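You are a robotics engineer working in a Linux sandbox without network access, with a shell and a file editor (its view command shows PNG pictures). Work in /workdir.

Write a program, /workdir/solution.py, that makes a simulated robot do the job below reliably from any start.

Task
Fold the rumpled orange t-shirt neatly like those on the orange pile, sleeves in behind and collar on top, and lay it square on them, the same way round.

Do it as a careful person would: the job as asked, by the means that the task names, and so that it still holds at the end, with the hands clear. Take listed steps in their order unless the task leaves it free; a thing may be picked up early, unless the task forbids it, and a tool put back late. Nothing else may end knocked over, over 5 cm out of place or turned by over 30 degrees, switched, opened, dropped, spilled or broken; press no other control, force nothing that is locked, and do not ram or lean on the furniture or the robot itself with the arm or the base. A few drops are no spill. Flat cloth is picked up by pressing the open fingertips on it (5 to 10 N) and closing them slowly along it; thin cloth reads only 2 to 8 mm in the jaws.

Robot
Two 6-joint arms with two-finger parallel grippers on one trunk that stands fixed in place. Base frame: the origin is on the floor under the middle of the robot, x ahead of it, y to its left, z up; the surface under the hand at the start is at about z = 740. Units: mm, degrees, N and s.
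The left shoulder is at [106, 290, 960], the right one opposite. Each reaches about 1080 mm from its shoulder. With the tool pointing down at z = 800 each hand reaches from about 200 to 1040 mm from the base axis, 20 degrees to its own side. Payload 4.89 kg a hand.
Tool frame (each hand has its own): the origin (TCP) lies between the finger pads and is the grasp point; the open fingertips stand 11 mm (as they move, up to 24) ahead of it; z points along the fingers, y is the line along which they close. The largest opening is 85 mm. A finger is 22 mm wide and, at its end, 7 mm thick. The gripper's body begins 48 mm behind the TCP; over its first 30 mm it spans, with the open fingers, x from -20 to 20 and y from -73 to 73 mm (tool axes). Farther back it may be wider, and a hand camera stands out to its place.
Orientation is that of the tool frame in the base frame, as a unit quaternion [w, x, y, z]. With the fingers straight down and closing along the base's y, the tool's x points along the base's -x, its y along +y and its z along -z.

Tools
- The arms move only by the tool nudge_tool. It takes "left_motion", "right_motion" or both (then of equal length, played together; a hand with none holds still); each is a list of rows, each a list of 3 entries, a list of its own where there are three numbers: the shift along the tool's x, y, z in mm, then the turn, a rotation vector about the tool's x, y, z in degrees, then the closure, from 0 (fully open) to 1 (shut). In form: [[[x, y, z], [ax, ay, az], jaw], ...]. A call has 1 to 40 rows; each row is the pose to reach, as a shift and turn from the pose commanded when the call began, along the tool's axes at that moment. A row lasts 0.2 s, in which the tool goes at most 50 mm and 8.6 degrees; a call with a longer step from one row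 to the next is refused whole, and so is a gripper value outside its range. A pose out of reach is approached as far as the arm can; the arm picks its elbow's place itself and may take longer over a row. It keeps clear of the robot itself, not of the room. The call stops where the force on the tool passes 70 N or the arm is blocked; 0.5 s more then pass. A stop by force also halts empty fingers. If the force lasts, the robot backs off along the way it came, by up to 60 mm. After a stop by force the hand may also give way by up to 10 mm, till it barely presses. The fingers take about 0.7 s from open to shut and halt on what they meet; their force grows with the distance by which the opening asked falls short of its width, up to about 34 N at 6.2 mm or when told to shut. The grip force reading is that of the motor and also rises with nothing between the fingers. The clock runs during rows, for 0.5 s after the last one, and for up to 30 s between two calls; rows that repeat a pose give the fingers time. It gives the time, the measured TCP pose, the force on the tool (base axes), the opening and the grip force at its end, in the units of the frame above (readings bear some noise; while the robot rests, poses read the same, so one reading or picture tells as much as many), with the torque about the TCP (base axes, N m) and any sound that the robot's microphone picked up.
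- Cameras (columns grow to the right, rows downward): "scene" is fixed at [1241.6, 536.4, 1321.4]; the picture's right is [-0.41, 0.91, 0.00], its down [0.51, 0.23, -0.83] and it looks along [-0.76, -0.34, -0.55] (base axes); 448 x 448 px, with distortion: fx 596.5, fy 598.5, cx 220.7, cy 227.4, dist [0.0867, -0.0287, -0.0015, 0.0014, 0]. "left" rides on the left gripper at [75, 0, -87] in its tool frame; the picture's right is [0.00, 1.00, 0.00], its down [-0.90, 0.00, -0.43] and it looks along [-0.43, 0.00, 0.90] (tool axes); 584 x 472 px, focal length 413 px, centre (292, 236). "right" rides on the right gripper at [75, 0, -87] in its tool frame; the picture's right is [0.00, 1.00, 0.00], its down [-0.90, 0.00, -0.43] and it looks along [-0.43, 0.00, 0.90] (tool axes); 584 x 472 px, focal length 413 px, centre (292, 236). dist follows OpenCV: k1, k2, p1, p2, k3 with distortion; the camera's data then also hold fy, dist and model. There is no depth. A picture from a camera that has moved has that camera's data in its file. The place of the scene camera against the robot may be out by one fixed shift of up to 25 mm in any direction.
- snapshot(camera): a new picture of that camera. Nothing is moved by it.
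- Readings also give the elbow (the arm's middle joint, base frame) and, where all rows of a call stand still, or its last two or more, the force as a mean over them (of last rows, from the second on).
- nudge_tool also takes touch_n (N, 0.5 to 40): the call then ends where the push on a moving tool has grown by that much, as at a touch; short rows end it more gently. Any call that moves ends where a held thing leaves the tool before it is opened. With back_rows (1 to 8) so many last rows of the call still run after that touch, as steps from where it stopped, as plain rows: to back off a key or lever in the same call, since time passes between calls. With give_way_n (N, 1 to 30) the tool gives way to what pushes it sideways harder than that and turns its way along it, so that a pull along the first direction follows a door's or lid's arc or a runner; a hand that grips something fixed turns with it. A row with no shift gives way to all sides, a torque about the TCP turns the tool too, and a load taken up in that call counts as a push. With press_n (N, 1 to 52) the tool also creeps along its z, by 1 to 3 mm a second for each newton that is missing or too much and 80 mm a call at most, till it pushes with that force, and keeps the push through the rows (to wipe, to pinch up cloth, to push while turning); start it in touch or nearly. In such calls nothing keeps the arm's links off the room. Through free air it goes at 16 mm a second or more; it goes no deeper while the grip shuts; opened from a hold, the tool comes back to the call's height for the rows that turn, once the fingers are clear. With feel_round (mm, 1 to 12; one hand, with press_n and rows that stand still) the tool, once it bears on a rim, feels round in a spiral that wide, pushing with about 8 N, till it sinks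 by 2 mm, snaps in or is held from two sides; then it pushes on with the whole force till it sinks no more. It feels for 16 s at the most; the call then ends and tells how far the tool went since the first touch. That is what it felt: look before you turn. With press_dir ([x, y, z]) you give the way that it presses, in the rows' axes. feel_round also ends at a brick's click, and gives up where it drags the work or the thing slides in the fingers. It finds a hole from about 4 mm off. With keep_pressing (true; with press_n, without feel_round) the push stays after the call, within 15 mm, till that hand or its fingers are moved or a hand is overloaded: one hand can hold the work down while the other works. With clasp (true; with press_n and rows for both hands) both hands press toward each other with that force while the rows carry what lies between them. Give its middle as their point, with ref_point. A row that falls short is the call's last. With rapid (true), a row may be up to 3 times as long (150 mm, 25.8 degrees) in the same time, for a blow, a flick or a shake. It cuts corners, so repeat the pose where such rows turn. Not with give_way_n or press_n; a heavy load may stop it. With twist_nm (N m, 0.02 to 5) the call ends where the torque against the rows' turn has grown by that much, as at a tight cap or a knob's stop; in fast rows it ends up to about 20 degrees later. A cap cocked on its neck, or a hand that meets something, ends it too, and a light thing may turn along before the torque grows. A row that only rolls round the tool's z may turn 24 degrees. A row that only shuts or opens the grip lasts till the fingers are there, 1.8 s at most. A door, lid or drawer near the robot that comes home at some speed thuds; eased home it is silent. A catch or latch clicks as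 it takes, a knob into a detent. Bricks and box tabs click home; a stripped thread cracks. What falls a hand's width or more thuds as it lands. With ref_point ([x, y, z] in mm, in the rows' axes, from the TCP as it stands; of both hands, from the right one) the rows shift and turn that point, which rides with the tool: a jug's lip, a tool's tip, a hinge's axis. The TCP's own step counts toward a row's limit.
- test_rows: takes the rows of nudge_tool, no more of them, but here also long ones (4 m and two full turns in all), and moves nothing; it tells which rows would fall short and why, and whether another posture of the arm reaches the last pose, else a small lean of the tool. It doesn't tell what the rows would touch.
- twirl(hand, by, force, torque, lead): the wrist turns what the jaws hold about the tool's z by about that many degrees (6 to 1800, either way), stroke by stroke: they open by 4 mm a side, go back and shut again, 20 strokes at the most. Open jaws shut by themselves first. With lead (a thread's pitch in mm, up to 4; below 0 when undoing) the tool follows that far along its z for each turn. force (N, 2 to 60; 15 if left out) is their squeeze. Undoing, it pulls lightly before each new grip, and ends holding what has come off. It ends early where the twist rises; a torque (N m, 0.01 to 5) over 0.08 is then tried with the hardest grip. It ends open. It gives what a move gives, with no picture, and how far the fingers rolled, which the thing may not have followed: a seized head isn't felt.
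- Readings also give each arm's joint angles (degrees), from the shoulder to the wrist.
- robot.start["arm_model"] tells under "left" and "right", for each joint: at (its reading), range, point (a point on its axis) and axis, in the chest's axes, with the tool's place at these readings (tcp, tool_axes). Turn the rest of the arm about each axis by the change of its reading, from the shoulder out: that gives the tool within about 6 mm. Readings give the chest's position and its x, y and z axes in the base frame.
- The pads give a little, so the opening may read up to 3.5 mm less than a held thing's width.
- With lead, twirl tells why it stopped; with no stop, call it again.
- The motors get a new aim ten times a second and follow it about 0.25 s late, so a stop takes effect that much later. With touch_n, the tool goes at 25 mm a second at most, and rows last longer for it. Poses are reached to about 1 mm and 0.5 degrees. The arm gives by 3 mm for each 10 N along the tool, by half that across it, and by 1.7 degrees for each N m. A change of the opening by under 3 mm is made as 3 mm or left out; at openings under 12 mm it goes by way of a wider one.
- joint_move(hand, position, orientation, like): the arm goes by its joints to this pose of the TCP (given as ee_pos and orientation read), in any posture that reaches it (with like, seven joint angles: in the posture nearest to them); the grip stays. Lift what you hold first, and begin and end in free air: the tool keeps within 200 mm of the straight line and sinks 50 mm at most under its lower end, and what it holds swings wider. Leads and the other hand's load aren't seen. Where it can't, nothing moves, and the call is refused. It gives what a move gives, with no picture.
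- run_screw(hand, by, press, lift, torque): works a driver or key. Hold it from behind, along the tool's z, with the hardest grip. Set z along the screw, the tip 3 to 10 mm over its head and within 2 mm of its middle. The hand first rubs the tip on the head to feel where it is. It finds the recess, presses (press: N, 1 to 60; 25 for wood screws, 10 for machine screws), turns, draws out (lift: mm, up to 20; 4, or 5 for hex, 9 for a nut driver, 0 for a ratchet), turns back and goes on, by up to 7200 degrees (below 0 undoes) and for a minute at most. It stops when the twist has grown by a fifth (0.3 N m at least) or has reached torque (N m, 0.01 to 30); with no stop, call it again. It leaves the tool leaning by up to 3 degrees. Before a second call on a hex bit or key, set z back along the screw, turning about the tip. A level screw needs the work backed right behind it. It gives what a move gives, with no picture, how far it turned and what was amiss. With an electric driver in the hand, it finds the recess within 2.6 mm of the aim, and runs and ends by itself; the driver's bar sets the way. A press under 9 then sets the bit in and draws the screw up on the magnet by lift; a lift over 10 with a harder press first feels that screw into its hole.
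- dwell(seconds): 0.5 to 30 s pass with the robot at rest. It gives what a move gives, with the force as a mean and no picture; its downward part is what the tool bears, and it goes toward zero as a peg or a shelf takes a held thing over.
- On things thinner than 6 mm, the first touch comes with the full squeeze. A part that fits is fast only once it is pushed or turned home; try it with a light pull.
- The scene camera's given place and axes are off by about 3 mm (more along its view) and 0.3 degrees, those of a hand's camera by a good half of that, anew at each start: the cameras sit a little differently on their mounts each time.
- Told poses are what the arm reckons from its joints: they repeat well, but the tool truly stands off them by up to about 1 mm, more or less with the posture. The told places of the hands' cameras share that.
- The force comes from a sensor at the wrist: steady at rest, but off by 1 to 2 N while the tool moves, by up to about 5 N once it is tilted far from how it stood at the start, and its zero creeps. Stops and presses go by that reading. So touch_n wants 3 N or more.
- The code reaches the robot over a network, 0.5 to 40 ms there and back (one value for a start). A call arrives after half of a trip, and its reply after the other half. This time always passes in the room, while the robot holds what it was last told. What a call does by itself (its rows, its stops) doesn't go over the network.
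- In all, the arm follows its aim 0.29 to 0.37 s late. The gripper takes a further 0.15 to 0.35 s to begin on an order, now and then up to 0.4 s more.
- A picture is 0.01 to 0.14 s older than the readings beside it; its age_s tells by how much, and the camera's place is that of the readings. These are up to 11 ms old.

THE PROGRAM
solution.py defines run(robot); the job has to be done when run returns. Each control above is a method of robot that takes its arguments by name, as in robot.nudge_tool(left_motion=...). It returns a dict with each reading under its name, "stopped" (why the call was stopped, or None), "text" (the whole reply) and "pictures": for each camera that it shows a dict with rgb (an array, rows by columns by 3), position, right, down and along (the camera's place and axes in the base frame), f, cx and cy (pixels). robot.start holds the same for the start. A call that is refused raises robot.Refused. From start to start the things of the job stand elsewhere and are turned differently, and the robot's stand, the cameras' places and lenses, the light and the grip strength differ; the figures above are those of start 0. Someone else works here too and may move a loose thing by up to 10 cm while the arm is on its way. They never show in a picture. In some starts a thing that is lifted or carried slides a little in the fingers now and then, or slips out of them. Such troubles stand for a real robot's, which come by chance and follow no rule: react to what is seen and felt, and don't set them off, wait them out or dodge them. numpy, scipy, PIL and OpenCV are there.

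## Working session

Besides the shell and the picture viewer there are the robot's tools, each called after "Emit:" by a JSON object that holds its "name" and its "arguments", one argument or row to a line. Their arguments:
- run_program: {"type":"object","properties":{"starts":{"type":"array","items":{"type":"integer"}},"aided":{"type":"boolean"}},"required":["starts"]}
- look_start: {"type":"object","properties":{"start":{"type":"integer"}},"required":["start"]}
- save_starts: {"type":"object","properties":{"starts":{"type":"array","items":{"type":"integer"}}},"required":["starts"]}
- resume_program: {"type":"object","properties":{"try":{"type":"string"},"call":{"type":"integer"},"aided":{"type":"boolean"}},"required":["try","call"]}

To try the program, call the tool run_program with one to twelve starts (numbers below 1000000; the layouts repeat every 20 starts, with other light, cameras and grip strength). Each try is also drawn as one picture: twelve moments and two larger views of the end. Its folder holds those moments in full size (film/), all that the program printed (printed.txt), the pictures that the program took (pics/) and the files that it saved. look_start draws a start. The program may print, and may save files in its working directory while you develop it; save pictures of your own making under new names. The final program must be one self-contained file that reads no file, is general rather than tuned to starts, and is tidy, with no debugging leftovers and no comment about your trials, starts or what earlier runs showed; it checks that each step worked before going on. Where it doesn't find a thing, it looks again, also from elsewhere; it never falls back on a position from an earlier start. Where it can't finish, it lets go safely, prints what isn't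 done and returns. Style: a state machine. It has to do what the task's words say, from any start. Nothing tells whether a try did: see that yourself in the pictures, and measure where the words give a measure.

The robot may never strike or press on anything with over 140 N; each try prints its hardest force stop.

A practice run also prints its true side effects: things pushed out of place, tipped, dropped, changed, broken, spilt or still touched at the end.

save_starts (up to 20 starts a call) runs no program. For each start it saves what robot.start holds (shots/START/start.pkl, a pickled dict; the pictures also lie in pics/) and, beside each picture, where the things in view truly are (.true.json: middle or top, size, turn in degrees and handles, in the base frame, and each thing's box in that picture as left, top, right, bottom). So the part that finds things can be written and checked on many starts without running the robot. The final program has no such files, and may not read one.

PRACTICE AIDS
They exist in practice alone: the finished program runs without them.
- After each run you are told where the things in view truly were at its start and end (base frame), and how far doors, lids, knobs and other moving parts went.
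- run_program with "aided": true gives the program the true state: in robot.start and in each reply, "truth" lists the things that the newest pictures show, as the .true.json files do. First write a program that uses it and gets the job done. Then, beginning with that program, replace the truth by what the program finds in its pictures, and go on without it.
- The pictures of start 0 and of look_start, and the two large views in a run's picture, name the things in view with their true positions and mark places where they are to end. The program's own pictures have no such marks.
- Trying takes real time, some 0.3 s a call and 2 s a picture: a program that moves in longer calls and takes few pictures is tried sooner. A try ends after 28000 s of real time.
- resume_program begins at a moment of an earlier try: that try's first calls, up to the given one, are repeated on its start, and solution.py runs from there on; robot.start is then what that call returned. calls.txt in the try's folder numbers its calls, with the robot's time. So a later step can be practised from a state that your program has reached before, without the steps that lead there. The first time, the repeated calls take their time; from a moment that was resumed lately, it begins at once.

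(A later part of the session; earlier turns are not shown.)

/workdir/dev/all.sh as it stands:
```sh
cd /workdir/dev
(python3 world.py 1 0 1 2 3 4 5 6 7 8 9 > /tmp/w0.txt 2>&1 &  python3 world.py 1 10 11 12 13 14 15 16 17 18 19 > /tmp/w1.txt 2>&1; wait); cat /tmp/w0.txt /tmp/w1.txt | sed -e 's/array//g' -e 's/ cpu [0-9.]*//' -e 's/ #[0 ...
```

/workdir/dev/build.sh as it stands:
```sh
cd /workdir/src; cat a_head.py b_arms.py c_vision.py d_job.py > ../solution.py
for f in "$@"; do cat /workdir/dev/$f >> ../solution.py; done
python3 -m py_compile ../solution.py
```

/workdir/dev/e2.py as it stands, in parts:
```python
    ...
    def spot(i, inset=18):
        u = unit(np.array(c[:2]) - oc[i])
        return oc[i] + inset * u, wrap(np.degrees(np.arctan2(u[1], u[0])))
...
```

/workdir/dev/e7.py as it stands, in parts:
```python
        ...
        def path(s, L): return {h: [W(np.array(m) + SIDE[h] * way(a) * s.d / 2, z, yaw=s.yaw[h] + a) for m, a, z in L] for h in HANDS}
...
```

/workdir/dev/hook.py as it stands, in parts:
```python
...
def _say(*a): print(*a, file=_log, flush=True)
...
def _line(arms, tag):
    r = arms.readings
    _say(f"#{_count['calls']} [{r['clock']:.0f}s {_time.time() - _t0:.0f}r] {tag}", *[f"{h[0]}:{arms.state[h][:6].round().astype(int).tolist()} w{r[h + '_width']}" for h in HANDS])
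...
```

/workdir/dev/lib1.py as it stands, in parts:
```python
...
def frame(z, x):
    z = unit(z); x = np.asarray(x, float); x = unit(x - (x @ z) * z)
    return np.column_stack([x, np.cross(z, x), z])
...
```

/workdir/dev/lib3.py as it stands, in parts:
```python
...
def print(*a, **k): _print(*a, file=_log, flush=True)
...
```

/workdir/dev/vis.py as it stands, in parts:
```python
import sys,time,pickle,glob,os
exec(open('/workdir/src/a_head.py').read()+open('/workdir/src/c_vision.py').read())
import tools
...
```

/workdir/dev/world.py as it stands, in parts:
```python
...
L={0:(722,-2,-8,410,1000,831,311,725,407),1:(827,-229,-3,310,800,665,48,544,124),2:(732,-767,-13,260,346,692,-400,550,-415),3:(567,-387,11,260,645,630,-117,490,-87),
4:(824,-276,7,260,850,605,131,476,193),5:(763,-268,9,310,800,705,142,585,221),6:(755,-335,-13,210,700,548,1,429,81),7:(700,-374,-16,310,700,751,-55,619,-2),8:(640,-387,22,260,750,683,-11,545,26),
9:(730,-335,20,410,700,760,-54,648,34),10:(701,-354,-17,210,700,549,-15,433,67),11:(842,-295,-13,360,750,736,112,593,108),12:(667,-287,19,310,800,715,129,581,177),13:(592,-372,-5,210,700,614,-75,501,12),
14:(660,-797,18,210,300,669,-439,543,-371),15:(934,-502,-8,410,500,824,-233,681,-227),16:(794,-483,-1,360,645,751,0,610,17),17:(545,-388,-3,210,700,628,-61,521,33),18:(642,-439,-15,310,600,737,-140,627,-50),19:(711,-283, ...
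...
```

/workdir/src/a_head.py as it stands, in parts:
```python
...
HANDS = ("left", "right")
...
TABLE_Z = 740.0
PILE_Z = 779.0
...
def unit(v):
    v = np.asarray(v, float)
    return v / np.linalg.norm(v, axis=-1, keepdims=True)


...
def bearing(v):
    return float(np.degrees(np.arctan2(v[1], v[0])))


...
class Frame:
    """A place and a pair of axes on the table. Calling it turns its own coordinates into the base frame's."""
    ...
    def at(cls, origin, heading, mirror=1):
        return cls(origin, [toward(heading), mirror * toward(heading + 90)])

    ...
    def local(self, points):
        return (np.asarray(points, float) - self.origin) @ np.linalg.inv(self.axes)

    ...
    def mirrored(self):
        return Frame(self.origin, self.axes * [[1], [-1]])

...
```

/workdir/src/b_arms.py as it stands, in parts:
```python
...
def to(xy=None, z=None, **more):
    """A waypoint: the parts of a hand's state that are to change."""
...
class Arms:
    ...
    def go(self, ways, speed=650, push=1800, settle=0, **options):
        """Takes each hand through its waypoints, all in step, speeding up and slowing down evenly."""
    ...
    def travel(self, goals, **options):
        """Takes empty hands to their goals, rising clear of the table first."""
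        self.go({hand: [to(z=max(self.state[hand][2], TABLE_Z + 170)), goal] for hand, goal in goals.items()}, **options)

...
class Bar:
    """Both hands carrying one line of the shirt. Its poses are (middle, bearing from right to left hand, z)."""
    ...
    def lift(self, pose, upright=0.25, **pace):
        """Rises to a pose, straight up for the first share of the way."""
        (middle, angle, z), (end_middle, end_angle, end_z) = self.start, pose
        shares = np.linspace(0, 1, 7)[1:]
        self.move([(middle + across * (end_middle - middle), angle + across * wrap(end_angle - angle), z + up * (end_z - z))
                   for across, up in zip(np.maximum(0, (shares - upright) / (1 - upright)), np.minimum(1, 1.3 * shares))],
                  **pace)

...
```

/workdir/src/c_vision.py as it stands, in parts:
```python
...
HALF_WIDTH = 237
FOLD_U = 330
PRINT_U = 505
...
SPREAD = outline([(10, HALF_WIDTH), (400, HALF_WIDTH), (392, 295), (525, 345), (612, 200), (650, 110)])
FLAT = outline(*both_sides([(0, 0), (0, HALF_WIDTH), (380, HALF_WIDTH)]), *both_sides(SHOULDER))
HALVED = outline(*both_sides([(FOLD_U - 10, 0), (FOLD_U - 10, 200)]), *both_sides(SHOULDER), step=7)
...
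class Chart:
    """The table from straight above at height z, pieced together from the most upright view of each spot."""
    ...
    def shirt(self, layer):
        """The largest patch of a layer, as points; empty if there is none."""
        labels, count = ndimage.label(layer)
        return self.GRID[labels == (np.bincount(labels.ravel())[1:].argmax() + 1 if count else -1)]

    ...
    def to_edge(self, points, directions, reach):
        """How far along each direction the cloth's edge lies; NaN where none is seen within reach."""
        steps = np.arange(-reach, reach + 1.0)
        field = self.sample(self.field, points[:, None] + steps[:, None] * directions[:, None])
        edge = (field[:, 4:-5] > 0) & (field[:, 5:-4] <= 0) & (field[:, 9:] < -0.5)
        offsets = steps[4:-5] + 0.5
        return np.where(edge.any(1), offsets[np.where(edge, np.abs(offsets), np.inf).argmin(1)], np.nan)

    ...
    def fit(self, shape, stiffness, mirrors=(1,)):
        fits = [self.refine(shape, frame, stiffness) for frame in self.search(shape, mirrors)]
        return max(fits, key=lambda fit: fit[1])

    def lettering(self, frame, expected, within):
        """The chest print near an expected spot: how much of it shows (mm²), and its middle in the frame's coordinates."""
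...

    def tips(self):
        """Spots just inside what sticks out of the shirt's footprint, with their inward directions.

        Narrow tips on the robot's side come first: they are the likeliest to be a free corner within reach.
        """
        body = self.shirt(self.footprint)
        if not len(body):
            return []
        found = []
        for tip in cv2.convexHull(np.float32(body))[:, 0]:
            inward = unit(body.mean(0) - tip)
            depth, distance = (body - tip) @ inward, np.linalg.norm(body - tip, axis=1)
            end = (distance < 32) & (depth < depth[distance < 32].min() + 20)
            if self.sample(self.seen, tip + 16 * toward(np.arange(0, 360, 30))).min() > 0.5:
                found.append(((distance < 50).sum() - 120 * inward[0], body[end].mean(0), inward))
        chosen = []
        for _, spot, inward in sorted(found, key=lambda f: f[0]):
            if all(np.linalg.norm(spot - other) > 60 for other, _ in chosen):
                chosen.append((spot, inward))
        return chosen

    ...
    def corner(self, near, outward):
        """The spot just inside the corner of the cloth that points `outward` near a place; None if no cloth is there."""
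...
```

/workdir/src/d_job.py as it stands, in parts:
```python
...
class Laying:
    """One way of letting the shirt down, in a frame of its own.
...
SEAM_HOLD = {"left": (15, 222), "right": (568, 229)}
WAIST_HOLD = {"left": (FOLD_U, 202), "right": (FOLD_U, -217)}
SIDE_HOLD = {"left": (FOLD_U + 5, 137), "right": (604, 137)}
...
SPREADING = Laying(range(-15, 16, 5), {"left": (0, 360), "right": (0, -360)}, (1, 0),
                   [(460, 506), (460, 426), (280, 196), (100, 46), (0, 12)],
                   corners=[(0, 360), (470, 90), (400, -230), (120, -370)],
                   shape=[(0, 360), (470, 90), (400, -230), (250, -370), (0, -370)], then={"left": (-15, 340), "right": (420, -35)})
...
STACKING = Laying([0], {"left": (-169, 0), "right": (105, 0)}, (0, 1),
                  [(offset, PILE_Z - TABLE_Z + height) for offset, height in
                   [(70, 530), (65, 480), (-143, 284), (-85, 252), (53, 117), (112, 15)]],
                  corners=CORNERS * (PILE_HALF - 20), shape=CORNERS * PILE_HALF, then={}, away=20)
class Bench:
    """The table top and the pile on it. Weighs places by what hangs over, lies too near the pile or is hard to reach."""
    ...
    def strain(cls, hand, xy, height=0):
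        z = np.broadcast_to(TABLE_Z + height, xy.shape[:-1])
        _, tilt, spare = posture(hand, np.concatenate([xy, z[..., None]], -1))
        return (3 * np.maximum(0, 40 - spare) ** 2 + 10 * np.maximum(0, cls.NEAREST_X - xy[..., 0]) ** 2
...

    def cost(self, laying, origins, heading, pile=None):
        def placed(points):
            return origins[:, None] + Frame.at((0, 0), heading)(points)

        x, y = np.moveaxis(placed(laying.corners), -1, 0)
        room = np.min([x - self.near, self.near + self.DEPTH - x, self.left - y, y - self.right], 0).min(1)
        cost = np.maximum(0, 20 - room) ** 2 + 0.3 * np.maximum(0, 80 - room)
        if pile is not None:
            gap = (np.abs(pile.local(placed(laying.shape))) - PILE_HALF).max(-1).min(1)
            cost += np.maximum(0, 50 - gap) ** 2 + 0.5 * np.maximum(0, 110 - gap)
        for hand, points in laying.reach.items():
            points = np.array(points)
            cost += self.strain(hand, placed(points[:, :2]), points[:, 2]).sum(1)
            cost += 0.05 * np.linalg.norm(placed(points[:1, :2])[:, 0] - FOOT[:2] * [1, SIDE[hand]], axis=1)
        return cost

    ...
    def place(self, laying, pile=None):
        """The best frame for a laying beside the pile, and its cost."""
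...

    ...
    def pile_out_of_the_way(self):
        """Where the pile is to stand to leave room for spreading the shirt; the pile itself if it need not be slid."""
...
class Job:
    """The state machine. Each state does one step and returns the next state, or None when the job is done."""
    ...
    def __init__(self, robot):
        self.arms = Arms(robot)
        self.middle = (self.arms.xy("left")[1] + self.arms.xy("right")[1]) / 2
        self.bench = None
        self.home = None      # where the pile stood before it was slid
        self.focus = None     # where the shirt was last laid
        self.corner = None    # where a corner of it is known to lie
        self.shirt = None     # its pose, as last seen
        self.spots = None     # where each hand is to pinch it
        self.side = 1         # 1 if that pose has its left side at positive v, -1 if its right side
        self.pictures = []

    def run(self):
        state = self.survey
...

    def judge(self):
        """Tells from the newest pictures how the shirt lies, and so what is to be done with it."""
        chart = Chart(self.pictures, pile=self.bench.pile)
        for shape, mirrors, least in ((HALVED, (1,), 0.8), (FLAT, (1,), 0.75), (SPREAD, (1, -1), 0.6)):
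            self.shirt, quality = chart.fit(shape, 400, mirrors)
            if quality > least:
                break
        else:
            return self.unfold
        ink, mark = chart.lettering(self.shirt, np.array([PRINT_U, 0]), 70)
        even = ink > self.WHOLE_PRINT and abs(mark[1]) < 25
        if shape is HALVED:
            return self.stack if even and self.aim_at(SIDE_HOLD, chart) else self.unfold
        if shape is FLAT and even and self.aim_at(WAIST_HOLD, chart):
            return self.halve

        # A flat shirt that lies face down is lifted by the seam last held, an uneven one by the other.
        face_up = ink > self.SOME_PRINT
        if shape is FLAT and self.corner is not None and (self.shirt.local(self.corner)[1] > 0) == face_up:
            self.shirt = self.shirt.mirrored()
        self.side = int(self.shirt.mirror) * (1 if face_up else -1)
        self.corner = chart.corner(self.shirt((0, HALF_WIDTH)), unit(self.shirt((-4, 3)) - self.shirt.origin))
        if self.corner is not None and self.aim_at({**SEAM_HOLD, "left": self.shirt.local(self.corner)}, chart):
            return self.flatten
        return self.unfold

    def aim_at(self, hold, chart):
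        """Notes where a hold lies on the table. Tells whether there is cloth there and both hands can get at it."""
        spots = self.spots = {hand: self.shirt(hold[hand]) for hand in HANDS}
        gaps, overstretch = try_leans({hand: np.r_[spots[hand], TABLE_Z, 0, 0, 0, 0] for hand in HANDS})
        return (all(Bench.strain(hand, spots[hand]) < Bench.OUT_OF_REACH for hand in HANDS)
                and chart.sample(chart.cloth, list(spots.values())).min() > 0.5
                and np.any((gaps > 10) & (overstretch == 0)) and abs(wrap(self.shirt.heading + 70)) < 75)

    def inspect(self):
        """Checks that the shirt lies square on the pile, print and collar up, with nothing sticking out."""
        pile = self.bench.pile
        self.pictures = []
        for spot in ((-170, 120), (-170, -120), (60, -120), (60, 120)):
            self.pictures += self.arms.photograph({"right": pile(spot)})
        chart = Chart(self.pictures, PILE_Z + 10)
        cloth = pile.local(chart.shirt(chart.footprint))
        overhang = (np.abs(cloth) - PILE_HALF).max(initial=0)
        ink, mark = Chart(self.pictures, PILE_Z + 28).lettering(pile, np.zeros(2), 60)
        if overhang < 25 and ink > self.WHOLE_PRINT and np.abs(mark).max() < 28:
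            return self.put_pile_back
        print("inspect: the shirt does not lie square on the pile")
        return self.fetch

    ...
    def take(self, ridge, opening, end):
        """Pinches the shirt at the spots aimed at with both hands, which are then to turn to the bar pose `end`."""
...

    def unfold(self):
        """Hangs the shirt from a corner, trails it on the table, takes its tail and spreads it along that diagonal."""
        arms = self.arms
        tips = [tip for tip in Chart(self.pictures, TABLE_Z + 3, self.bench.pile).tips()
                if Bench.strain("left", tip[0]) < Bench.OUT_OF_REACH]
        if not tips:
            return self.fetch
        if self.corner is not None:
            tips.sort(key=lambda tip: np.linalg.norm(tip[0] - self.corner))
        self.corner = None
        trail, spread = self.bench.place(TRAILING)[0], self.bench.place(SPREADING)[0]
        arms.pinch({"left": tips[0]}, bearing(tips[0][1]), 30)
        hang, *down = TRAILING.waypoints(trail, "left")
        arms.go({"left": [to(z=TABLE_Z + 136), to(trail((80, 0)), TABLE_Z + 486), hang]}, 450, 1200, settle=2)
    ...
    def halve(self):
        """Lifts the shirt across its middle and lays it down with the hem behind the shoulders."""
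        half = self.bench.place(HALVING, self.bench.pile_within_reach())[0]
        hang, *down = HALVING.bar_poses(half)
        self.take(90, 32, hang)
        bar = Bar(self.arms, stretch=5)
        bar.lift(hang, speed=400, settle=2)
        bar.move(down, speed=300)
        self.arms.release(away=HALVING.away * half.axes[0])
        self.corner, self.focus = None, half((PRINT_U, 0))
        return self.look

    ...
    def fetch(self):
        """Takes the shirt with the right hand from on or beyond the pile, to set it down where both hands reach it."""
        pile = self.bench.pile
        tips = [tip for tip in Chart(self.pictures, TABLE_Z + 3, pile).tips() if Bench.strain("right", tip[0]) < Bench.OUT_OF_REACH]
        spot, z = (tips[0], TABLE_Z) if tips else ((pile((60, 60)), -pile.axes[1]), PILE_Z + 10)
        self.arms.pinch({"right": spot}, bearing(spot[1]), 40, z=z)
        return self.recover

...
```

```bash
cd /workdir/dev; cat > /tmp/sp.py <<'E'
import sys; sys.path.insert(0,'/workdir/dev'); sys.argv=['x']
exec(open('/workdir/dev/world.py').read().split("if __name__")[0])
S2=Laying(range(-15, 16, 5), {"left": (0, 360), "right": (0, -360)}, (1, 0), SPREADING.path, [(0,360),(470,90),(400,-230),(10,-370)], [(0, 360), (470, 90), (400, -230), (250, -370), (0, -370)], {"left": (-15, 340), "right": (420, -35)})
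for k,(px,py,ph,near,left,*_) in L.items():
    b=Bench((near,left,left-1500),Frame.at((px,py),ph)); b.pile=b.pile_out_of_the_way()
    out=[]
    for S in (SPREADING,S2):
        F,c=b.place(S); out+= [F.origin.round().tolist(),round(F.heading),round(c),'right end over edge by',round(near-F((0,-360))[0]),'strain',round(float(Bench.strain('right',F((420,-35))))),'|']
    print(k,*out)
E
python3 /tmp/sp.py
```

```text
0 [430.0, 316.0] -15 321 right end over edge by 73 strain 198 | [454.0, 280.0] -5 713 right end over edge by -13 strain 557 |
1 [430.0, 344.0] -15 437 right end over edge by -27 strain 287 | [430.0, 344.0] -15 451 right end over edge by -27 strain 287 |
2 [358.0, -86.0] 0 58 right end over edge by -98 strain 0 | [358.0, -86.0] 0 58 right end over edge by -98 strain 0 |
3 [370.0, 201.0] -5 90 right end over edge by -79 strain 0 | [370.0, 201.0] -5 90 right end over edge by -79 strain 0 |
4 [370.0, 262.0] -5 204 right end over edge by -79 strain 108 | [370.0, 262.0] -5 204 right end over edge by -79 strain 108 |
5 [370.0, 284.0] -5 262 right end over edge by -29 strain 166 | [370.0, 284.0] -5 275 right end over edge by -29 strain 166 |
6 [370.0, 268.0] -5 220 right end over edge by -129 strain 123 | [370.0, 268.0] -5 220 right end over edge by -129 strain 123 |
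7 [370.0, 256.0] -5 189 right end over edge by -29 strain 94 | [370.0, 256.0] -5 202 right end over edge by -29 strain 94 |
8 [370.0, 210.0] -5 84 right end over edge by -79 strain 5 | [370.0, 210.0] -5 84 right end over edge by -79 strain 5 |
9 [430.0, 232.0] -15 129 right end over edge by 73 strain 18 | [430.0, 208.0] 0 417 right end over edge by -20 strain 292 |
10 [370.0, 280.0] -5 257 right end over edge by -129 strain 155 | [370.0, 280.0] -5 257 right end over edge by -129 strain 155 |
11 [370.0, 270.0] -5 236 right end over edge by 21 strain 128 | [370.0, 234.0] 0 370 right end over edge by -10 strain 143 |
12 [370.0, 272.0] -5 228 right end over edge by -29 strain 133 | [370.0, 272.0] -5 240 right end over edge by -29 strain 133 |
13 [370.0, 220.0] -5 112 right end over edge by -129 strain 22 | [370.0, 220.0] -5 112 right end over edge by -129 strain 22 |
14 [358.0, -144.0] 0 56 right end over edge by -148 strain 0 | [358.0, -144.0] 0 56 right end over edge by -148 strain 0 |
15 [406.0, 92.0] -10 74 right end over edge by 67 strain 0 | [430.0, 68.0] 0 100 right end over edge by -20 strain 0 |
16 [406.0, 177.0] -10 65 right end over edge by 17 strain 0 | [382.0, 141.0] 0 80 right end over edge by -22 strain 0 |
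17 [370.0, 208.0] -5 87 right end over edge by -129 strain 2 | [370.0, 208.0] -5 87 right end over edge by -129 strain 2 |
18 [358.0, 180.0] 0 94 right end over edge by -48 strain 0 | [358.0, 180.0] 0 94 right end over edge by -48 strain 0 |
19 [370.0, 258.0] -5 206 right end over edge by 21 strain 98 | [406.0, 270.0] -5 371 right end over edge by -15 strain 255 |
```

```bash
cd /workdir; ls runs/030_start63/film runs/030_start70/film; sed -n 48,58p runs/030_start63/calls.txt | cut -c1-200; grep -h -A3 "judge -> halve" runs/030_start*/log.txt | cut -c1-220; grep -h -B4 "halve -> look" runs/030_start*/log.txt | grep -E "pinch|lift" | cut -c1-200
```

```text
runs/030_start63/film:
00_0s.png
01_20s.png
02_33s.png
03_47s.png
04_60s.png
05_71s.png
06_90s.png
07_103s.png
08_116s.png
09_133s.png
10_150s.png
11_161s.png

runs/030_start70/film:
00_0s.png
01_19s.png
02_33s.png
03_39s.png
04_52s.png
05_62s.png
06_75s.png
07_90s.png
08_103s.png
09_109s.png
10_126s.png
11_140s.png
48 79.8 s snapshot
49 85.0 s nudge_tool
50 87.2 s nudge_tool
51 90.5 s nudge_tool
52 94.0 s nudge_tool
53 97.2 s nudge_tool
54 99.4 s nudge_tool
55 101.6 s nudge_tool
56 101.6 s snapshot
57 101.6 s snapshot
58 103.4 s nudge_tool
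#48 [80s 569r] judge -> halve l:[420, 450, 1100, 0, 0, 0] w85.2 r:[432, -413, 1260, 0, 0, 0] w85.2
   pile [ 569. -388.] 10.5 []
   frame [626. 585.] -95 [0.98 0.98] 1
   truth [355, 12] [[-17, 222], [0, -217], [513, -160], [548, 213]] [659, 10] [[0, -219], [628, -192], [576, 290], [-17, 222]] 0.86 768.0
--
#50 [84s 585r] judge -> halve l:[420, 450, 1100, 0, 0, 0] w85.1 r:[685, -295, 1260, 0, 0, 0] w85.1
   pile [ 824. -278.] 7.3 []
   frame [617. 623.] -94 [0.97 1.  ] 1
   truth [360, 4] [[-7, 237], [-1, -233], [532, -238], [563, 215]] [626, 15] [[-7, 237], [-1, -233], [573, -269], [582, 278]] 0.85 771.0
--
#49 [83s 554r] judge -> halve l:[420, 450, 1100, 0, 0, 0] w85.3 r:[624, -292, 1260, 0, 0, 0] w85.3
   pile [ 762. -271.] 8.9 []
   frame [636. 615.] -97 [0.98 1.  ] 1
   truth [354, 3] [[-21, 211], [-6, -222], [520, -271], [544, 213]] [658, 12] [[-23, 214], [-6, -222], [577, -276], [561, 287]] 0.89 767.0
--
#64 [106s 724r] judge -> halve l:[420, 450, 1100, 0, 0, 0] w85.1 r:[563, -339, 1260, 0, 0, 0] w85.1
   pile [ 697. -378.] -16.5 []
   frame [624. 632.] -90 [1.01 0.98] -1
   truth [358, 4] [[6, 235], [-1, -235], [547, -114], [529, 209]] [661, -5] [[6, 235], [-2, -246], [611, -223], [576, 269]] 0.87 764.0
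--
#50 [84s 584r] judge -> halve l:[420, 450, 1100, 0, 0, 0] w85.3 r:[566, -315, 1260, 0, 0, 0] w85.3
   pile [ 699. -358.] -17.9 []
   frame [637. 613.] -95 [0.99 0.97] 1
   truth [355, 3] [[-19, 224], [-4, -220], [510, -201], [544, 200]] [662, 6] [[-19, 224], [-4, -229], [576, -260], [575, 282]] 0.87 768.0
--
#49 [84s 600r] judge -> halve l:[420, 450, 1100, 0, 0, 0] w85.2 r:[803, -484, 1180, 0, 0, 0] w85.2
   pile [ 942. -503.] -7.9 []
   frame [699. 447.] -93 [0.96 0.96] 1
   truth [341, 9] [[-39, 219], [-16, -150], [483, -172], [536, 171]] [653, -6] [[-35, 226], [-20, -158], [607, -220], [591, 252]] 0.8 774.0
#51 [90s 627r]   pinch  l:[796, 244, 742, -5, 0, 0] w2.4 r:[387, 279, 742, -5, 0, 0] w4.0
#52 [94s 704r]   lift 415 l:[925, -9, 1170, 25, 10, 0] w2.0 r:[549, -185, 1170, 25, 0, 0] w4.0
#56 [102s 701r]   pinch  l:[799, 297, 743, -4, 0, 0] w2.6 r:[387, 307, 743, -4, 0, 0] w3.5
#57 [106s 737r]   lift 417 l:[938, -25, 1170, 23, 10, 0] w1.9 r:[560, -201, 1170, 22, 0, 0] w3.5
#52 [94s 595r]   pinch  l:[802, 277, 742, -7, 0, 0] w3.9 r:[383, 313, 743, -7, 0, 0] w3.6
#53 [97s 636r]   lift 425 l:[946, -57, 1170, 18, 10, 0] w3.6 r:[546, -203, 1170, 18, 0, 10] w3.1
#67 [116s 779r]   pinch  l:[823, 306, 743, 0, 0, 0] w4.1 r:[414, 294, 743, 0, 0, 0] w2.2
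#68 [120s 815r]   lift 415 l:[941, -61, 1170, 19, 0, 0] w1.9 r:[551, -203, 1170, 18, 0, 0] w2.2
#53 [94s 629r]   pinch  l:[809, 278, 743, -4, 0, 0] w2.4 r:[400, 300, 742, -4, 0, 0] w3.6
#54 [98s 669r]   lift 415 l:[917, -61, 1170, 19, 10, 0] w2.4 r:[527, -203, 1170, 19, 0, 0] w3.2
#52 [94s 666r]   pinch  l:[877, 120, 742, -3, 0, 0] w3.2 r:[475, 141, 744, -3, 0, 10] w3.6
#53 [98s 743r]   lift 407 l:[963, -73, 1170, 15, 0, 0] w3.2 r:[569, -178, 1170, 15, 0, 10] w3.6
```

```bash
cd /workdir; python3 - <<'E'
import re
p='src/d_job.py'; s=open(p).read()
s=s.replace('''WAIST_HOLD = {"left": (FOLD_U, 202), "right": (FOLD_U, -217)}''','''WAIST_HOLD = {"left": (FOLD_U, 214), "right": (FOLD_U, -214)}''')
s=s.replace('''corners=[(0, 360), (470, 90), (400, -230), (120, -370)],''','''corners=[(0, 360), (470, 90), (400, -230), (10, -370)],''')
old=s[s.index('    def judge(self):'):s.index('    def aim_at(self')]
new='''    def judge(self):
        """Tells from the newest pictures how the shirt lies, and so what is to be done with it."""
        chart = Chart(self.pictures, pile=self.bench.pile)
        for shape, mirrors, least in ((HALVED, (1,), 0.8), (FLAT, (1,), 0.7), (SPREAD, (1, -1), 0.6)):
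            self.shirt, quality = chart.fit(shape, 400, mirrors)
            if quality > least:
                break
        else:
            return self.unfold
        ink, mark = chart.lettering(self.shirt, np.array([PRINT_U, 0]), 70)
        even = ink > self.WHOLE_PRINT and abs(mark[1]) < 25
        if shape is HALVED:
            return self.stack if even and self.aim_at(SIDE_HOLD, chart) else self.unfold
        if shape is FLAT and even and quality > self.smooth_enough and self.aim_at(self.waist(chart), chart):
            return self.halve

        # A flat shirt that lies face down is lifted by the seam last held, an uneven one by the other.
        face_up = ink > self.SOME_PRINT
        if shape is FLAT:
            self.smooth_enough -= 0.03
            if self.corner is not None and (self.shirt.local(self.corner)[1] > 0) == face_up:
                self.shirt = self.shirt.mirrored()
        self.side = int(self.shirt.mirror) * (1 if face_up else -1)
        self.corner = chart.corner(self.shirt((0, HALF_WIDTH)), unit(self.shirt((-4, 3)) - self.shirt.origin))
        if self.corner is not None and self.aim_at({**SEAM_HOLD, "left": self.shirt.local(self.corner)}, chart):
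            return self.flatten
        return self.unfold

    def waist(self, chart):
        """The hold across the shirt's middle, just inside its edges as they are seen."""
        outward = np.outer([1, -1], unit(self.shirt.axes[1]))
        spots = self.shirt([WAIST_HOLD[hand] for hand in HANDS])
        shifts = np.nan_to_num(chart.to_edge(spots + 19 * outward, outward, 35))
        return dict(zip(HANDS, self.shirt.local(spots + shifts[:, None] * outward)))

'''
s=s.replace(old,new)
s=s.replace('''        self.pictures = []

    def run(self):''','''        self.smooth_enough = 0.87    # the share of its outline that must fit before a flat shirt is folded
        self.pictures = []

    def run(self):''')
s=s.replace('''        self.take(90, 32, hang)
        bar = Bar(self.arms, stretch=5)
        bar.lift(hang, speed=400, settle=2)''','''        self.take(90, 42, hang)
        bar = Bar(self.arms, stretch=8)
        bar.lift(hang, speed=400, settle=2)''')
s=s.replace('''        tips = [tip for tip in Chart(self.pictures, TABLE_Z + 3, self.bench.pile).tips()
                if Bench.strain("left", tip[0]) < Bench.OUT_OF_REACH]
''','''        tips = self.tips("left")
''')
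s=s.replace('''        tips = [tip for tip in Chart(self.pictures, TABLE_Z + 3, pile).tips() if Bench.strain("right", tip[0]) < Bench.OUT_OF_REACH]
''','''        tips = self.tips("right")
''')
s=s.replace('''    def inspect(self):''','''    def tips(self, hand):
        """The shirt's corners that a hand can pinch against the table, each as (spot, inward direction)."""
        return [tip for tip in Chart(self.pictures, TABLE_Z + 3, self.bench.pile).tips(self.bench.near + 6)
                if self.bench.within_reach(hand, tip[0])]

    def inspect(self):''')
s=s.replace('''all(Bench.strain(hand, spots[hand]) < Bench.OUT_OF_REACH for hand in HANDS)''','''all(self.bench.within_reach(hand, spots[hand]) for hand in HANDS)''')
s=s.replace('''    def cost(self, laying, origins, heading, pile=None):''','''    def within_reach(self, hand, spot):
        return spot[0] > self.near + 4 and self.strain(hand, spot) < self.OUT_OF_REACH

    def cost(self, laying, origins, heading, pile=None):''')
open(p,'w').write(s)
p='src/c_vision.py'; s=open(p).read()
s=s.replace('''    def tips(self):
        """Spots just inside what sticks out of the shirt's footprint, with their inward directions.
''','''    def tips(self, nearest):
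        """Spots just inside what sticks out of the shirt's footprint beyond x = `nearest`, with their inward directions.
''')
s=s.replace('''        body = self.shirt(self.footprint)
        if not len(body):
            return []''','''        body = self.shirt(self.footprint & (self.GRID[..., 0] > nearest))
        if not len(body):
            return []''')
open(p,'w').write(s)
E
cat > dev/r3.py <<'E'

import os as _os, re as _re
_k = int(_re.findall(r"start(\d+)", _os.getcwd())[-1]) if "start" in _os.getcwd() else -1
_say("cwd", _os.getcwd(), _k)
_P = PARAMS.get(_k, {})
def _skewed(frame):
    out = []
    for (offset, height), skew in zip(STACKING.path, _P.get("skew", [0] * 6)):
        l, r = frame(STACKING.ends["left"] + (offset + skew) * STACKING.across), frame(STACKING.ends["right"] + offset * STACKING.across)
        out.append(((l + r) / 2, bearing(l - r), TABLE_Z + height))
    return out
STACKING.bar_poses = _skewed
_inspect0 = Job.inspect
def inspect(self):
    nxt = _inspect0(self)
    if nxt.__name__ == "fetch" or not _P.get("pats"): return nxt
    arms, pile = self.arms, self.bench.pile
    for (s, t), (s2, t2), yaw, force in _P["pats"]:
        arms.travel({"right": to(pile((s, t)), PILE_Z + 75, yaw=pile.heading + yaw, opening=60)})
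        arms.go({"right": [to(z=PILE_Z + 25)]}, speed=100, push=600)
        arms.go({"right": [to(z=PILE_Z + 24)]}, speed=40, settle=4, press_n=force); _line(arms, f"pressed {arms.force('right')}")
        if (s, t) != (s2, t2): arms.go({"right": [to(pile((s2, t2)))]}, speed=40, push=200, press_n=force); _line(arms, f"stroked {arms.force('right')}")
        arms.go({"right": [to(z=PILE_Z + 90)]}, speed=150)
    return _inspect0(self)
Job.inspect = inspect
E
cat > dev/par.py <<'E'

PARAMS = {
 80: dict(skew=[0, 0, -25, -20, 0, 0], pats=[((-140, -80), (-140, -80), 0, 8)]),
 89: dict(skew=[0, 0, -25, -20, 0, 0], pats=[((-130, -70), (-145, -90), 0, 4)]),
 99: dict(pats=[((-140, -80), (-140, -80), 0, 8)]),
 83: dict(pats=[((-130, -70), (-145, -90), 0, 4)]),
 84: dict(skew=[-15, -15, -30, -30, -10, 0], pats=[((-130, -70), (-130, -95), 90, 4)]),
 95: dict(skew=[-15, -15, -30, -30, -10, 0], pats=[((-140, -80), (-140, -80), 90, 8)]),
}
E
cd dev; bash build.sh; bash all.sh | grep -vE "^layout|flatten|halve" | head -70; bash build.sh hook.py par.py r3.py; grep -n "getcwd\|cwd" -r /workdir/runs/030_start63/printed.txt | head
```

```text
 drag [ -45. -307.]
 unfold 54s (([634., 18.]), 74, ([478., 294.]), -10, 736) l[729, 403]y-39 r[673, 76]y0
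start 0 call 69 LOW left [885. 252. 765.]
start 0 call 69 LOW right [453. 252. 765.]
start 0 call 72 CLOSE 0 [869. 386. 827.] [440. 271. 827.]
start 0 call 83 LOW left [794. 341. 762.]
start 0 call 83 LOW right [862. 81. 761.]
 stack 117s (87, 4) l[794, 342]y-75 r[864, 82]y39t7l0
 push [ 45. 307.]
 unfold 39s (([538., 82.]), 67, ([430., 334.]), -15, 470) l[547, 122]y-29 r[577, 139]y0
start 1 call 54 LOW left [830. 340. 765.]
start 1 call 54 LOW right [397. 338. 765.]
start 1 call 68 LOW left [671. 375. 762.]
start 1 call 68 LOW right [786. 131. 762.]
 stack 101s (87, 5) l[670, 376]y-65 r[785, 132]y-65
 unfold 39s (([ 502., -286.]), 67, ([394., -94.]), 5, 58) l[553, -414]y-33t12l0 r[541, -228]y0
start 2 call 54 LOW left [830. -76. 765.]
start 2 call 54 LOW right [393. -76. 765.]
 drag [ 18. 360.]
 stack 93s r[732, -764]y-38
start 2 call 79 LOW left [733. 253. 762.]
start 2 call 79 LOW right [803. -8. 762.]
 stack 117s (86, 8) l[733, 254]y-75 r[803, -6]y-75
 push [ -19. -360.]
 unfold 38s (([502., -12.]), 63, ([358., 180.]), 0, 92) l[494, -88]y-7 r[541, 46]y0
start 3 call 54 LOW left [829. 246. 765.]
start 3 call 54 LOW right [393. 246. 765.]
 drag [-19. 98.]
 stack 90s r[566, -385]y-12
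start 3 call 79 LOW left [660. 341. 762.]
start 3 call 79 LOW right [775. 97. 762.]
 stack 114s (68, 25) l[660, 343]y-65 r[774, 98]y-65
 push [ 19. -98.]
 unfold 38s (([502., 2.]), 63, ([370., 266.]), -5, 218) l[479, 191]y-21 r[541, 60]y-0
start 4 call 54 LOW left [830. 296. 765.]
start 4 call 54 LOW right [393. 296. 765.]
start 4 call 68 LOW left [695. 343. 762.]
start 4 call 68 LOW right [810. 99. 762.]
 stack 102s (109, 66) l[694, 344]y-65 r[809, 100]y-65
 unfold 38s (([538., 10.]), 66, ([370., 286.]), -5, 279) l[589, 219]y-36 r[577, 68]y0
start 5 call 54 LOW left [830. 292. 765.]
start 5 call 54 LOW right [393. 292. 765.]
start 5 call 68 LOW left [734. 329. 762.]
start 5 call 68 LOW right [826. 76. 762.]
 stack 102s (83, 38) l[734, 331]y-70 r[826, 77]y-70
 unfold 38s (([502., 18.]), 64, ([370., 258.]), -5, 218) l[432, 79]y-30 r[541, 76]y0
start 6 call 54 LOW left [830. 288. 765.]
start 6 call 54 LOW right [393. 288. 765.]
start 6 call 68 LOW left [696. 347. 762.]
start 6 call 68 LOW right [810. 102. 762.]
 stack 101s (84, 3) l[696, 349]y-65 r[810, 104]y-65
 unfold 38s (([538., -4.]), 66, ([370., 260.]), -5, 210) l[621, -4]y-17 r[577, 54]y-0
start 7 call 54 LOW left [830. 290. 765.]
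start 7 call 54 LOW right [393. 290. 765.]
start 7 call 68 LOW left [734. 328. 762.]
start 7 call 68 LOW right [826. 74. 762.]
 stack 102s (80, 6) l[734, 329]y-70 r[826, 75]y-70
 unfold 38s (([502., -4.]), 63, ([358., 176.]), 0, 87) l[549, 26]y-17 r[541, 54]y0
start 8 call 54 LOW left [830. 266. 765.]
start 8 call 54 LOW right [393. 266. 765.]
 drag [-38. 93.]
 stack 90s r[639, -385]y-10
start 8 call 79 LOW left [683. 361. 762.]
start 8 call 79 LOW right [798. 117. 762.]
 stack 115s (73, 84) l[682, 362]y-65 r[797, 118]y-65
 push [ 38. -93.]
 unfold 38s (([634., -18.]), 74, ([430., 210.]), 0, 415) l[651, 31]y-35 r[673, 39]y0
start 9 call 54 LOW left [885. 240. 765.]
start 9 call 54 LOW right [453. 240. 765.]
start 9 call 57 CLOSE 5 [853. 427. 848.] [435. 275. 848.]
```

```bash
cd /workdir/dev; python3 - <<'E'
s=open('r3.py').read()
i=s.index('def _skewed')
s='''
_LAY = {0:(722,-2,-8),1:(827,-229,-3),2:(732,-767,-13),3:(567,-387,11),4:(824,-276,7),5:(763,-268,9),6:(755,-335,-13),7:(700,-374,-16),8:(640,-387,22),9:(730,-335,20),10:(701,-354,-17),11:(842,-295,-13),12:(667,-287,19),13:(592,-372,-5),14:(660,-797,18),15:(934,-502,-8),16:(794,-483,-1),17:(545,-388,-3),18:(642,-439,-15),19:(711,-283,18)}
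_P = {}
_room0 = Job.make_room
def make_room(self):
    if "k" not in _P:
        p = self.bench.pile; k = min(_LAY, key=lambda k: np.linalg.norm((np.array(_LAY[k]) - [*p.origin, p.heading]) * [1, 1, 5]))
        _P.update({kk % 20: v for kk, v in PARAMS.items()}.get(k, {}), k=k); _say("layout", _P)
        exec(_P.get("code", ""), globals())
    return _room0(self)
Job.make_room = make_room
'''+s[i:]
open('r3.py','w').write(s)
E
bash build.sh hook.py par.py r3.py
```

```text
(no output)
```

Emit:
{"name": "run_program", "arguments": {
  "starts": [80,89,99,83,84,95],
  "aided": true
}}

```text
start 80: the program ran to its end; ended at 221 s after 125 calls; force stops 0; side effects: none; picture: runs/031_start80/film.png
truly, at the start (base frame, mm): orange t-shirt middle [831.0, 311.0, 781.0], its own corners (two of the hem, then the upper outer ends) [[725.0, 407.0, 742.0], [839.0, 327.0, 741.0], [721.0, 276.0, 743.0], [800.0, 411.0, 741.0]], the middle of its top edge [955.0, 245.0, 749.0], 13% lying open; folded orange t-shirt middle [722.0, -2.0, 769.0], turned -98.0 degrees; folded orange t-shirt middle [737.0, -14.0, 749.0], turned -101.0 degrees
truly, at the end (base frame, mm): orange t-shirt middle [654.0, -24.0, 794.0], its own corners (two of the hem, then the upper outer ends) [[512.0, -81.0, 777.0], [684.0, 25.0, 783.0], [749.0, 21.0, 780.0], [739.0, -42.0, 789.0]], the middle of its top edge [871.0, -30.0, 781.0], 30% lying open
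inspect: the shirt does not lie square on the pile
sim 220.8 real 1698

start 89: the program ran to its end; ended at 166 s after 101 calls; force stops 0; side effects: none; picture: runs/031_start89/film.png
truly, at the start (base frame, mm): orange t-shirt middle [760.0, -54.0, 781.0], its own corners (two of the hem, then the upper outer ends) [[648.0, 34.0, 742.0], [767.0, -37.0, 741.0], [653.0, -96.0, 743.0], [723.0, 44.0, 741.0]], the middle of its top edge [888.0, -112.0, 749.0], 13% lying open; folded orange t-shirt middle [730.0, -335.0, 769.0], turned -70.0 degrees; folded orange t-shirt middle [745.0, -340.0, 749.0], turned -72.0 degrees
truly, at the end (base frame, mm): orange t-shirt middle [726.0, -356.0, 794.0], its own corners (two of the hem, then the upper outer ends) [[816.0, -271.0, 781.0], [852.0, -341.0, 781.0], [818.0, -319.0, 781.0], [775.0, -339.0, 792.0]], the middle of its top edge [883.0, -275.0, 781.0], 29% lying open
look: stopped in row 3 (right hand): the held thing left the tool; the commanded pose is now the measured one
inspect: the shirt does not lie square on the pile
sim 166.4 real 1279

start 99: the program ran to its end; ended at 181 s after 107 calls; force stops 0; side effects: none; picture: runs/031_start99/film.png
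truly, at the start (base frame, mm): orange t-shirt middle [719.0, -8.0, 781.0], its own corners (two of the hem, then the upper outer ends) [[600.0, 72.0, 742.0], [724.0, 10.0, 741.0], [615.0, -58.0, 743.0], [674.0, 87.0, 741.0]], the middle of its top edge [851.0, -55.0, 749.0], 13% lying open; folded orange t-shirt middle [711.0, -283.0, 769.0], turned -72.0 degrees; folded orange t-shirt middle [726.0, -286.0, 749.0], turned -75.0 degrees
truly, at the end (base frame, mm): orange t-shirt middle [686.0, -285.0, 792.0], its own corners (two of the hem, then the upper outer ends) [[815.0, -204.0, 786.0], [822.0, -284.0, 781.0], [698.0, -218.0, 780.0], [735.0, -267.0, 785.0]], the middle of its top edge [863.0, -244.0, 781.0], 29% lying open
The shirt lies folded on the pile.
sim 181.2 real 1449

start 83: the program ran to its end; ended at 182 s after 110 calls; force stops 0; side effects: none; picture: runs/031_start83/film.png
truly, at the start (base frame, mm): orange t-shirt middle [630.0, -117.0, 781.0], its own corners (two of the hem, then the upper outer ends) [[490.0, -87.0, 742.0], [628.0, -99.0, 741.0], [552.0, -202.0, 743.0], [553.0, -45.0, 741.0]], the middle of its top edge [770.0, -112.0, 749.0], 13% lying open; folded orange t-shirt middle [567.0, -387.0, 769.0], turned -79.0 degrees; folded orange t-shirt middle [583.0, -384.0, 749.0], turned -82.0 degrees
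truly, at the end (base frame, mm): orange t-shirt middle [548.0, -398.0, 791.0], its own corners (two of the hem, then the upper outer ends) [[706.0, -298.0, 781.0], [687.0, -385.0, 780.0], [579.0, -362.0, 783.0], [581.0, -410.0, 796.0]], the middle of its top edge [722.0, -367.0, 782.0], 28% lying open
The shirt lies folded on the pile.
sim 181.9 real 1331

start 84: the program ran to its end; ended at 244 s after 141 calls; force stops 0; side effects: none; picture: runs/031_start84/film.png
truly, at the start (base frame, mm): orange t-shirt middle [605.0, 131.0, 781.0], its own corners (two of the hem, then the upper outer ends) [[476.0, 193.0, 742.0], [608.0, 149.0, 741.0], [509.0, 67.0, 743.0], [547.0, 219.0, 741.0]], the middle of its top edge [743.0, 103.0, 749.0], 13% lying open; folded orange t-shirt middle [824.0, -276.0, 769.0], turned -83.0 degrees; folded orange t-shirt middle [840.0, -275.0, 749.0], turned -85.0 degrees
truly, at the end (base frame, mm): orange t-shirt middle [501.0, 196.0, 749.0], its own corners (two of the hem, then the upper outer ends) [[412.0, 627.0, 742.0], [759.0, 340.0, 751.0], [603.0, -98.0, 749.0], [665.0, 181.0, 747.0]], the middle of its top edge [425.0, -54.0, 746.0], 61% lying open
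unfold: the shirt slipped from a hand
sim 243.9 real 1892

start 95: the program ran to its end; ended at 176 s after 109 calls; force stops 0; side effects: crew pile was pushed out of place; picture: runs/031_start95/film.png
truly, at the start (base frame, mm): orange t-shirt middle [824.0, -233.0, 781.0], its own corners (two of the hem, then the upper outer ends) [[681.0, -227.0, 742.0], [819.0, -215.0, 741.0], [761.0, -329.0, 743.0], [736.0, -175.0, 741.0]], the middle of its top edge [961.0, -204.0, 749.0], 13% lying open
truly, at the end (base frame, mm): orange t-shirt middle [902.0, -496.0, 793.0], its own corners (two of the hem, then the upper outer ends) [[1037.0, -478.0, 781.0], [989.0, -528.0, 790.0], [973.0, -487.0, 780.0], [958.0, -508.0, 790.0]], the middle of its top edge [1086.0, -509.0, 781.0], 29% lying open
The shirt lies folded on the pile.
sim 175.5 real 1325
```

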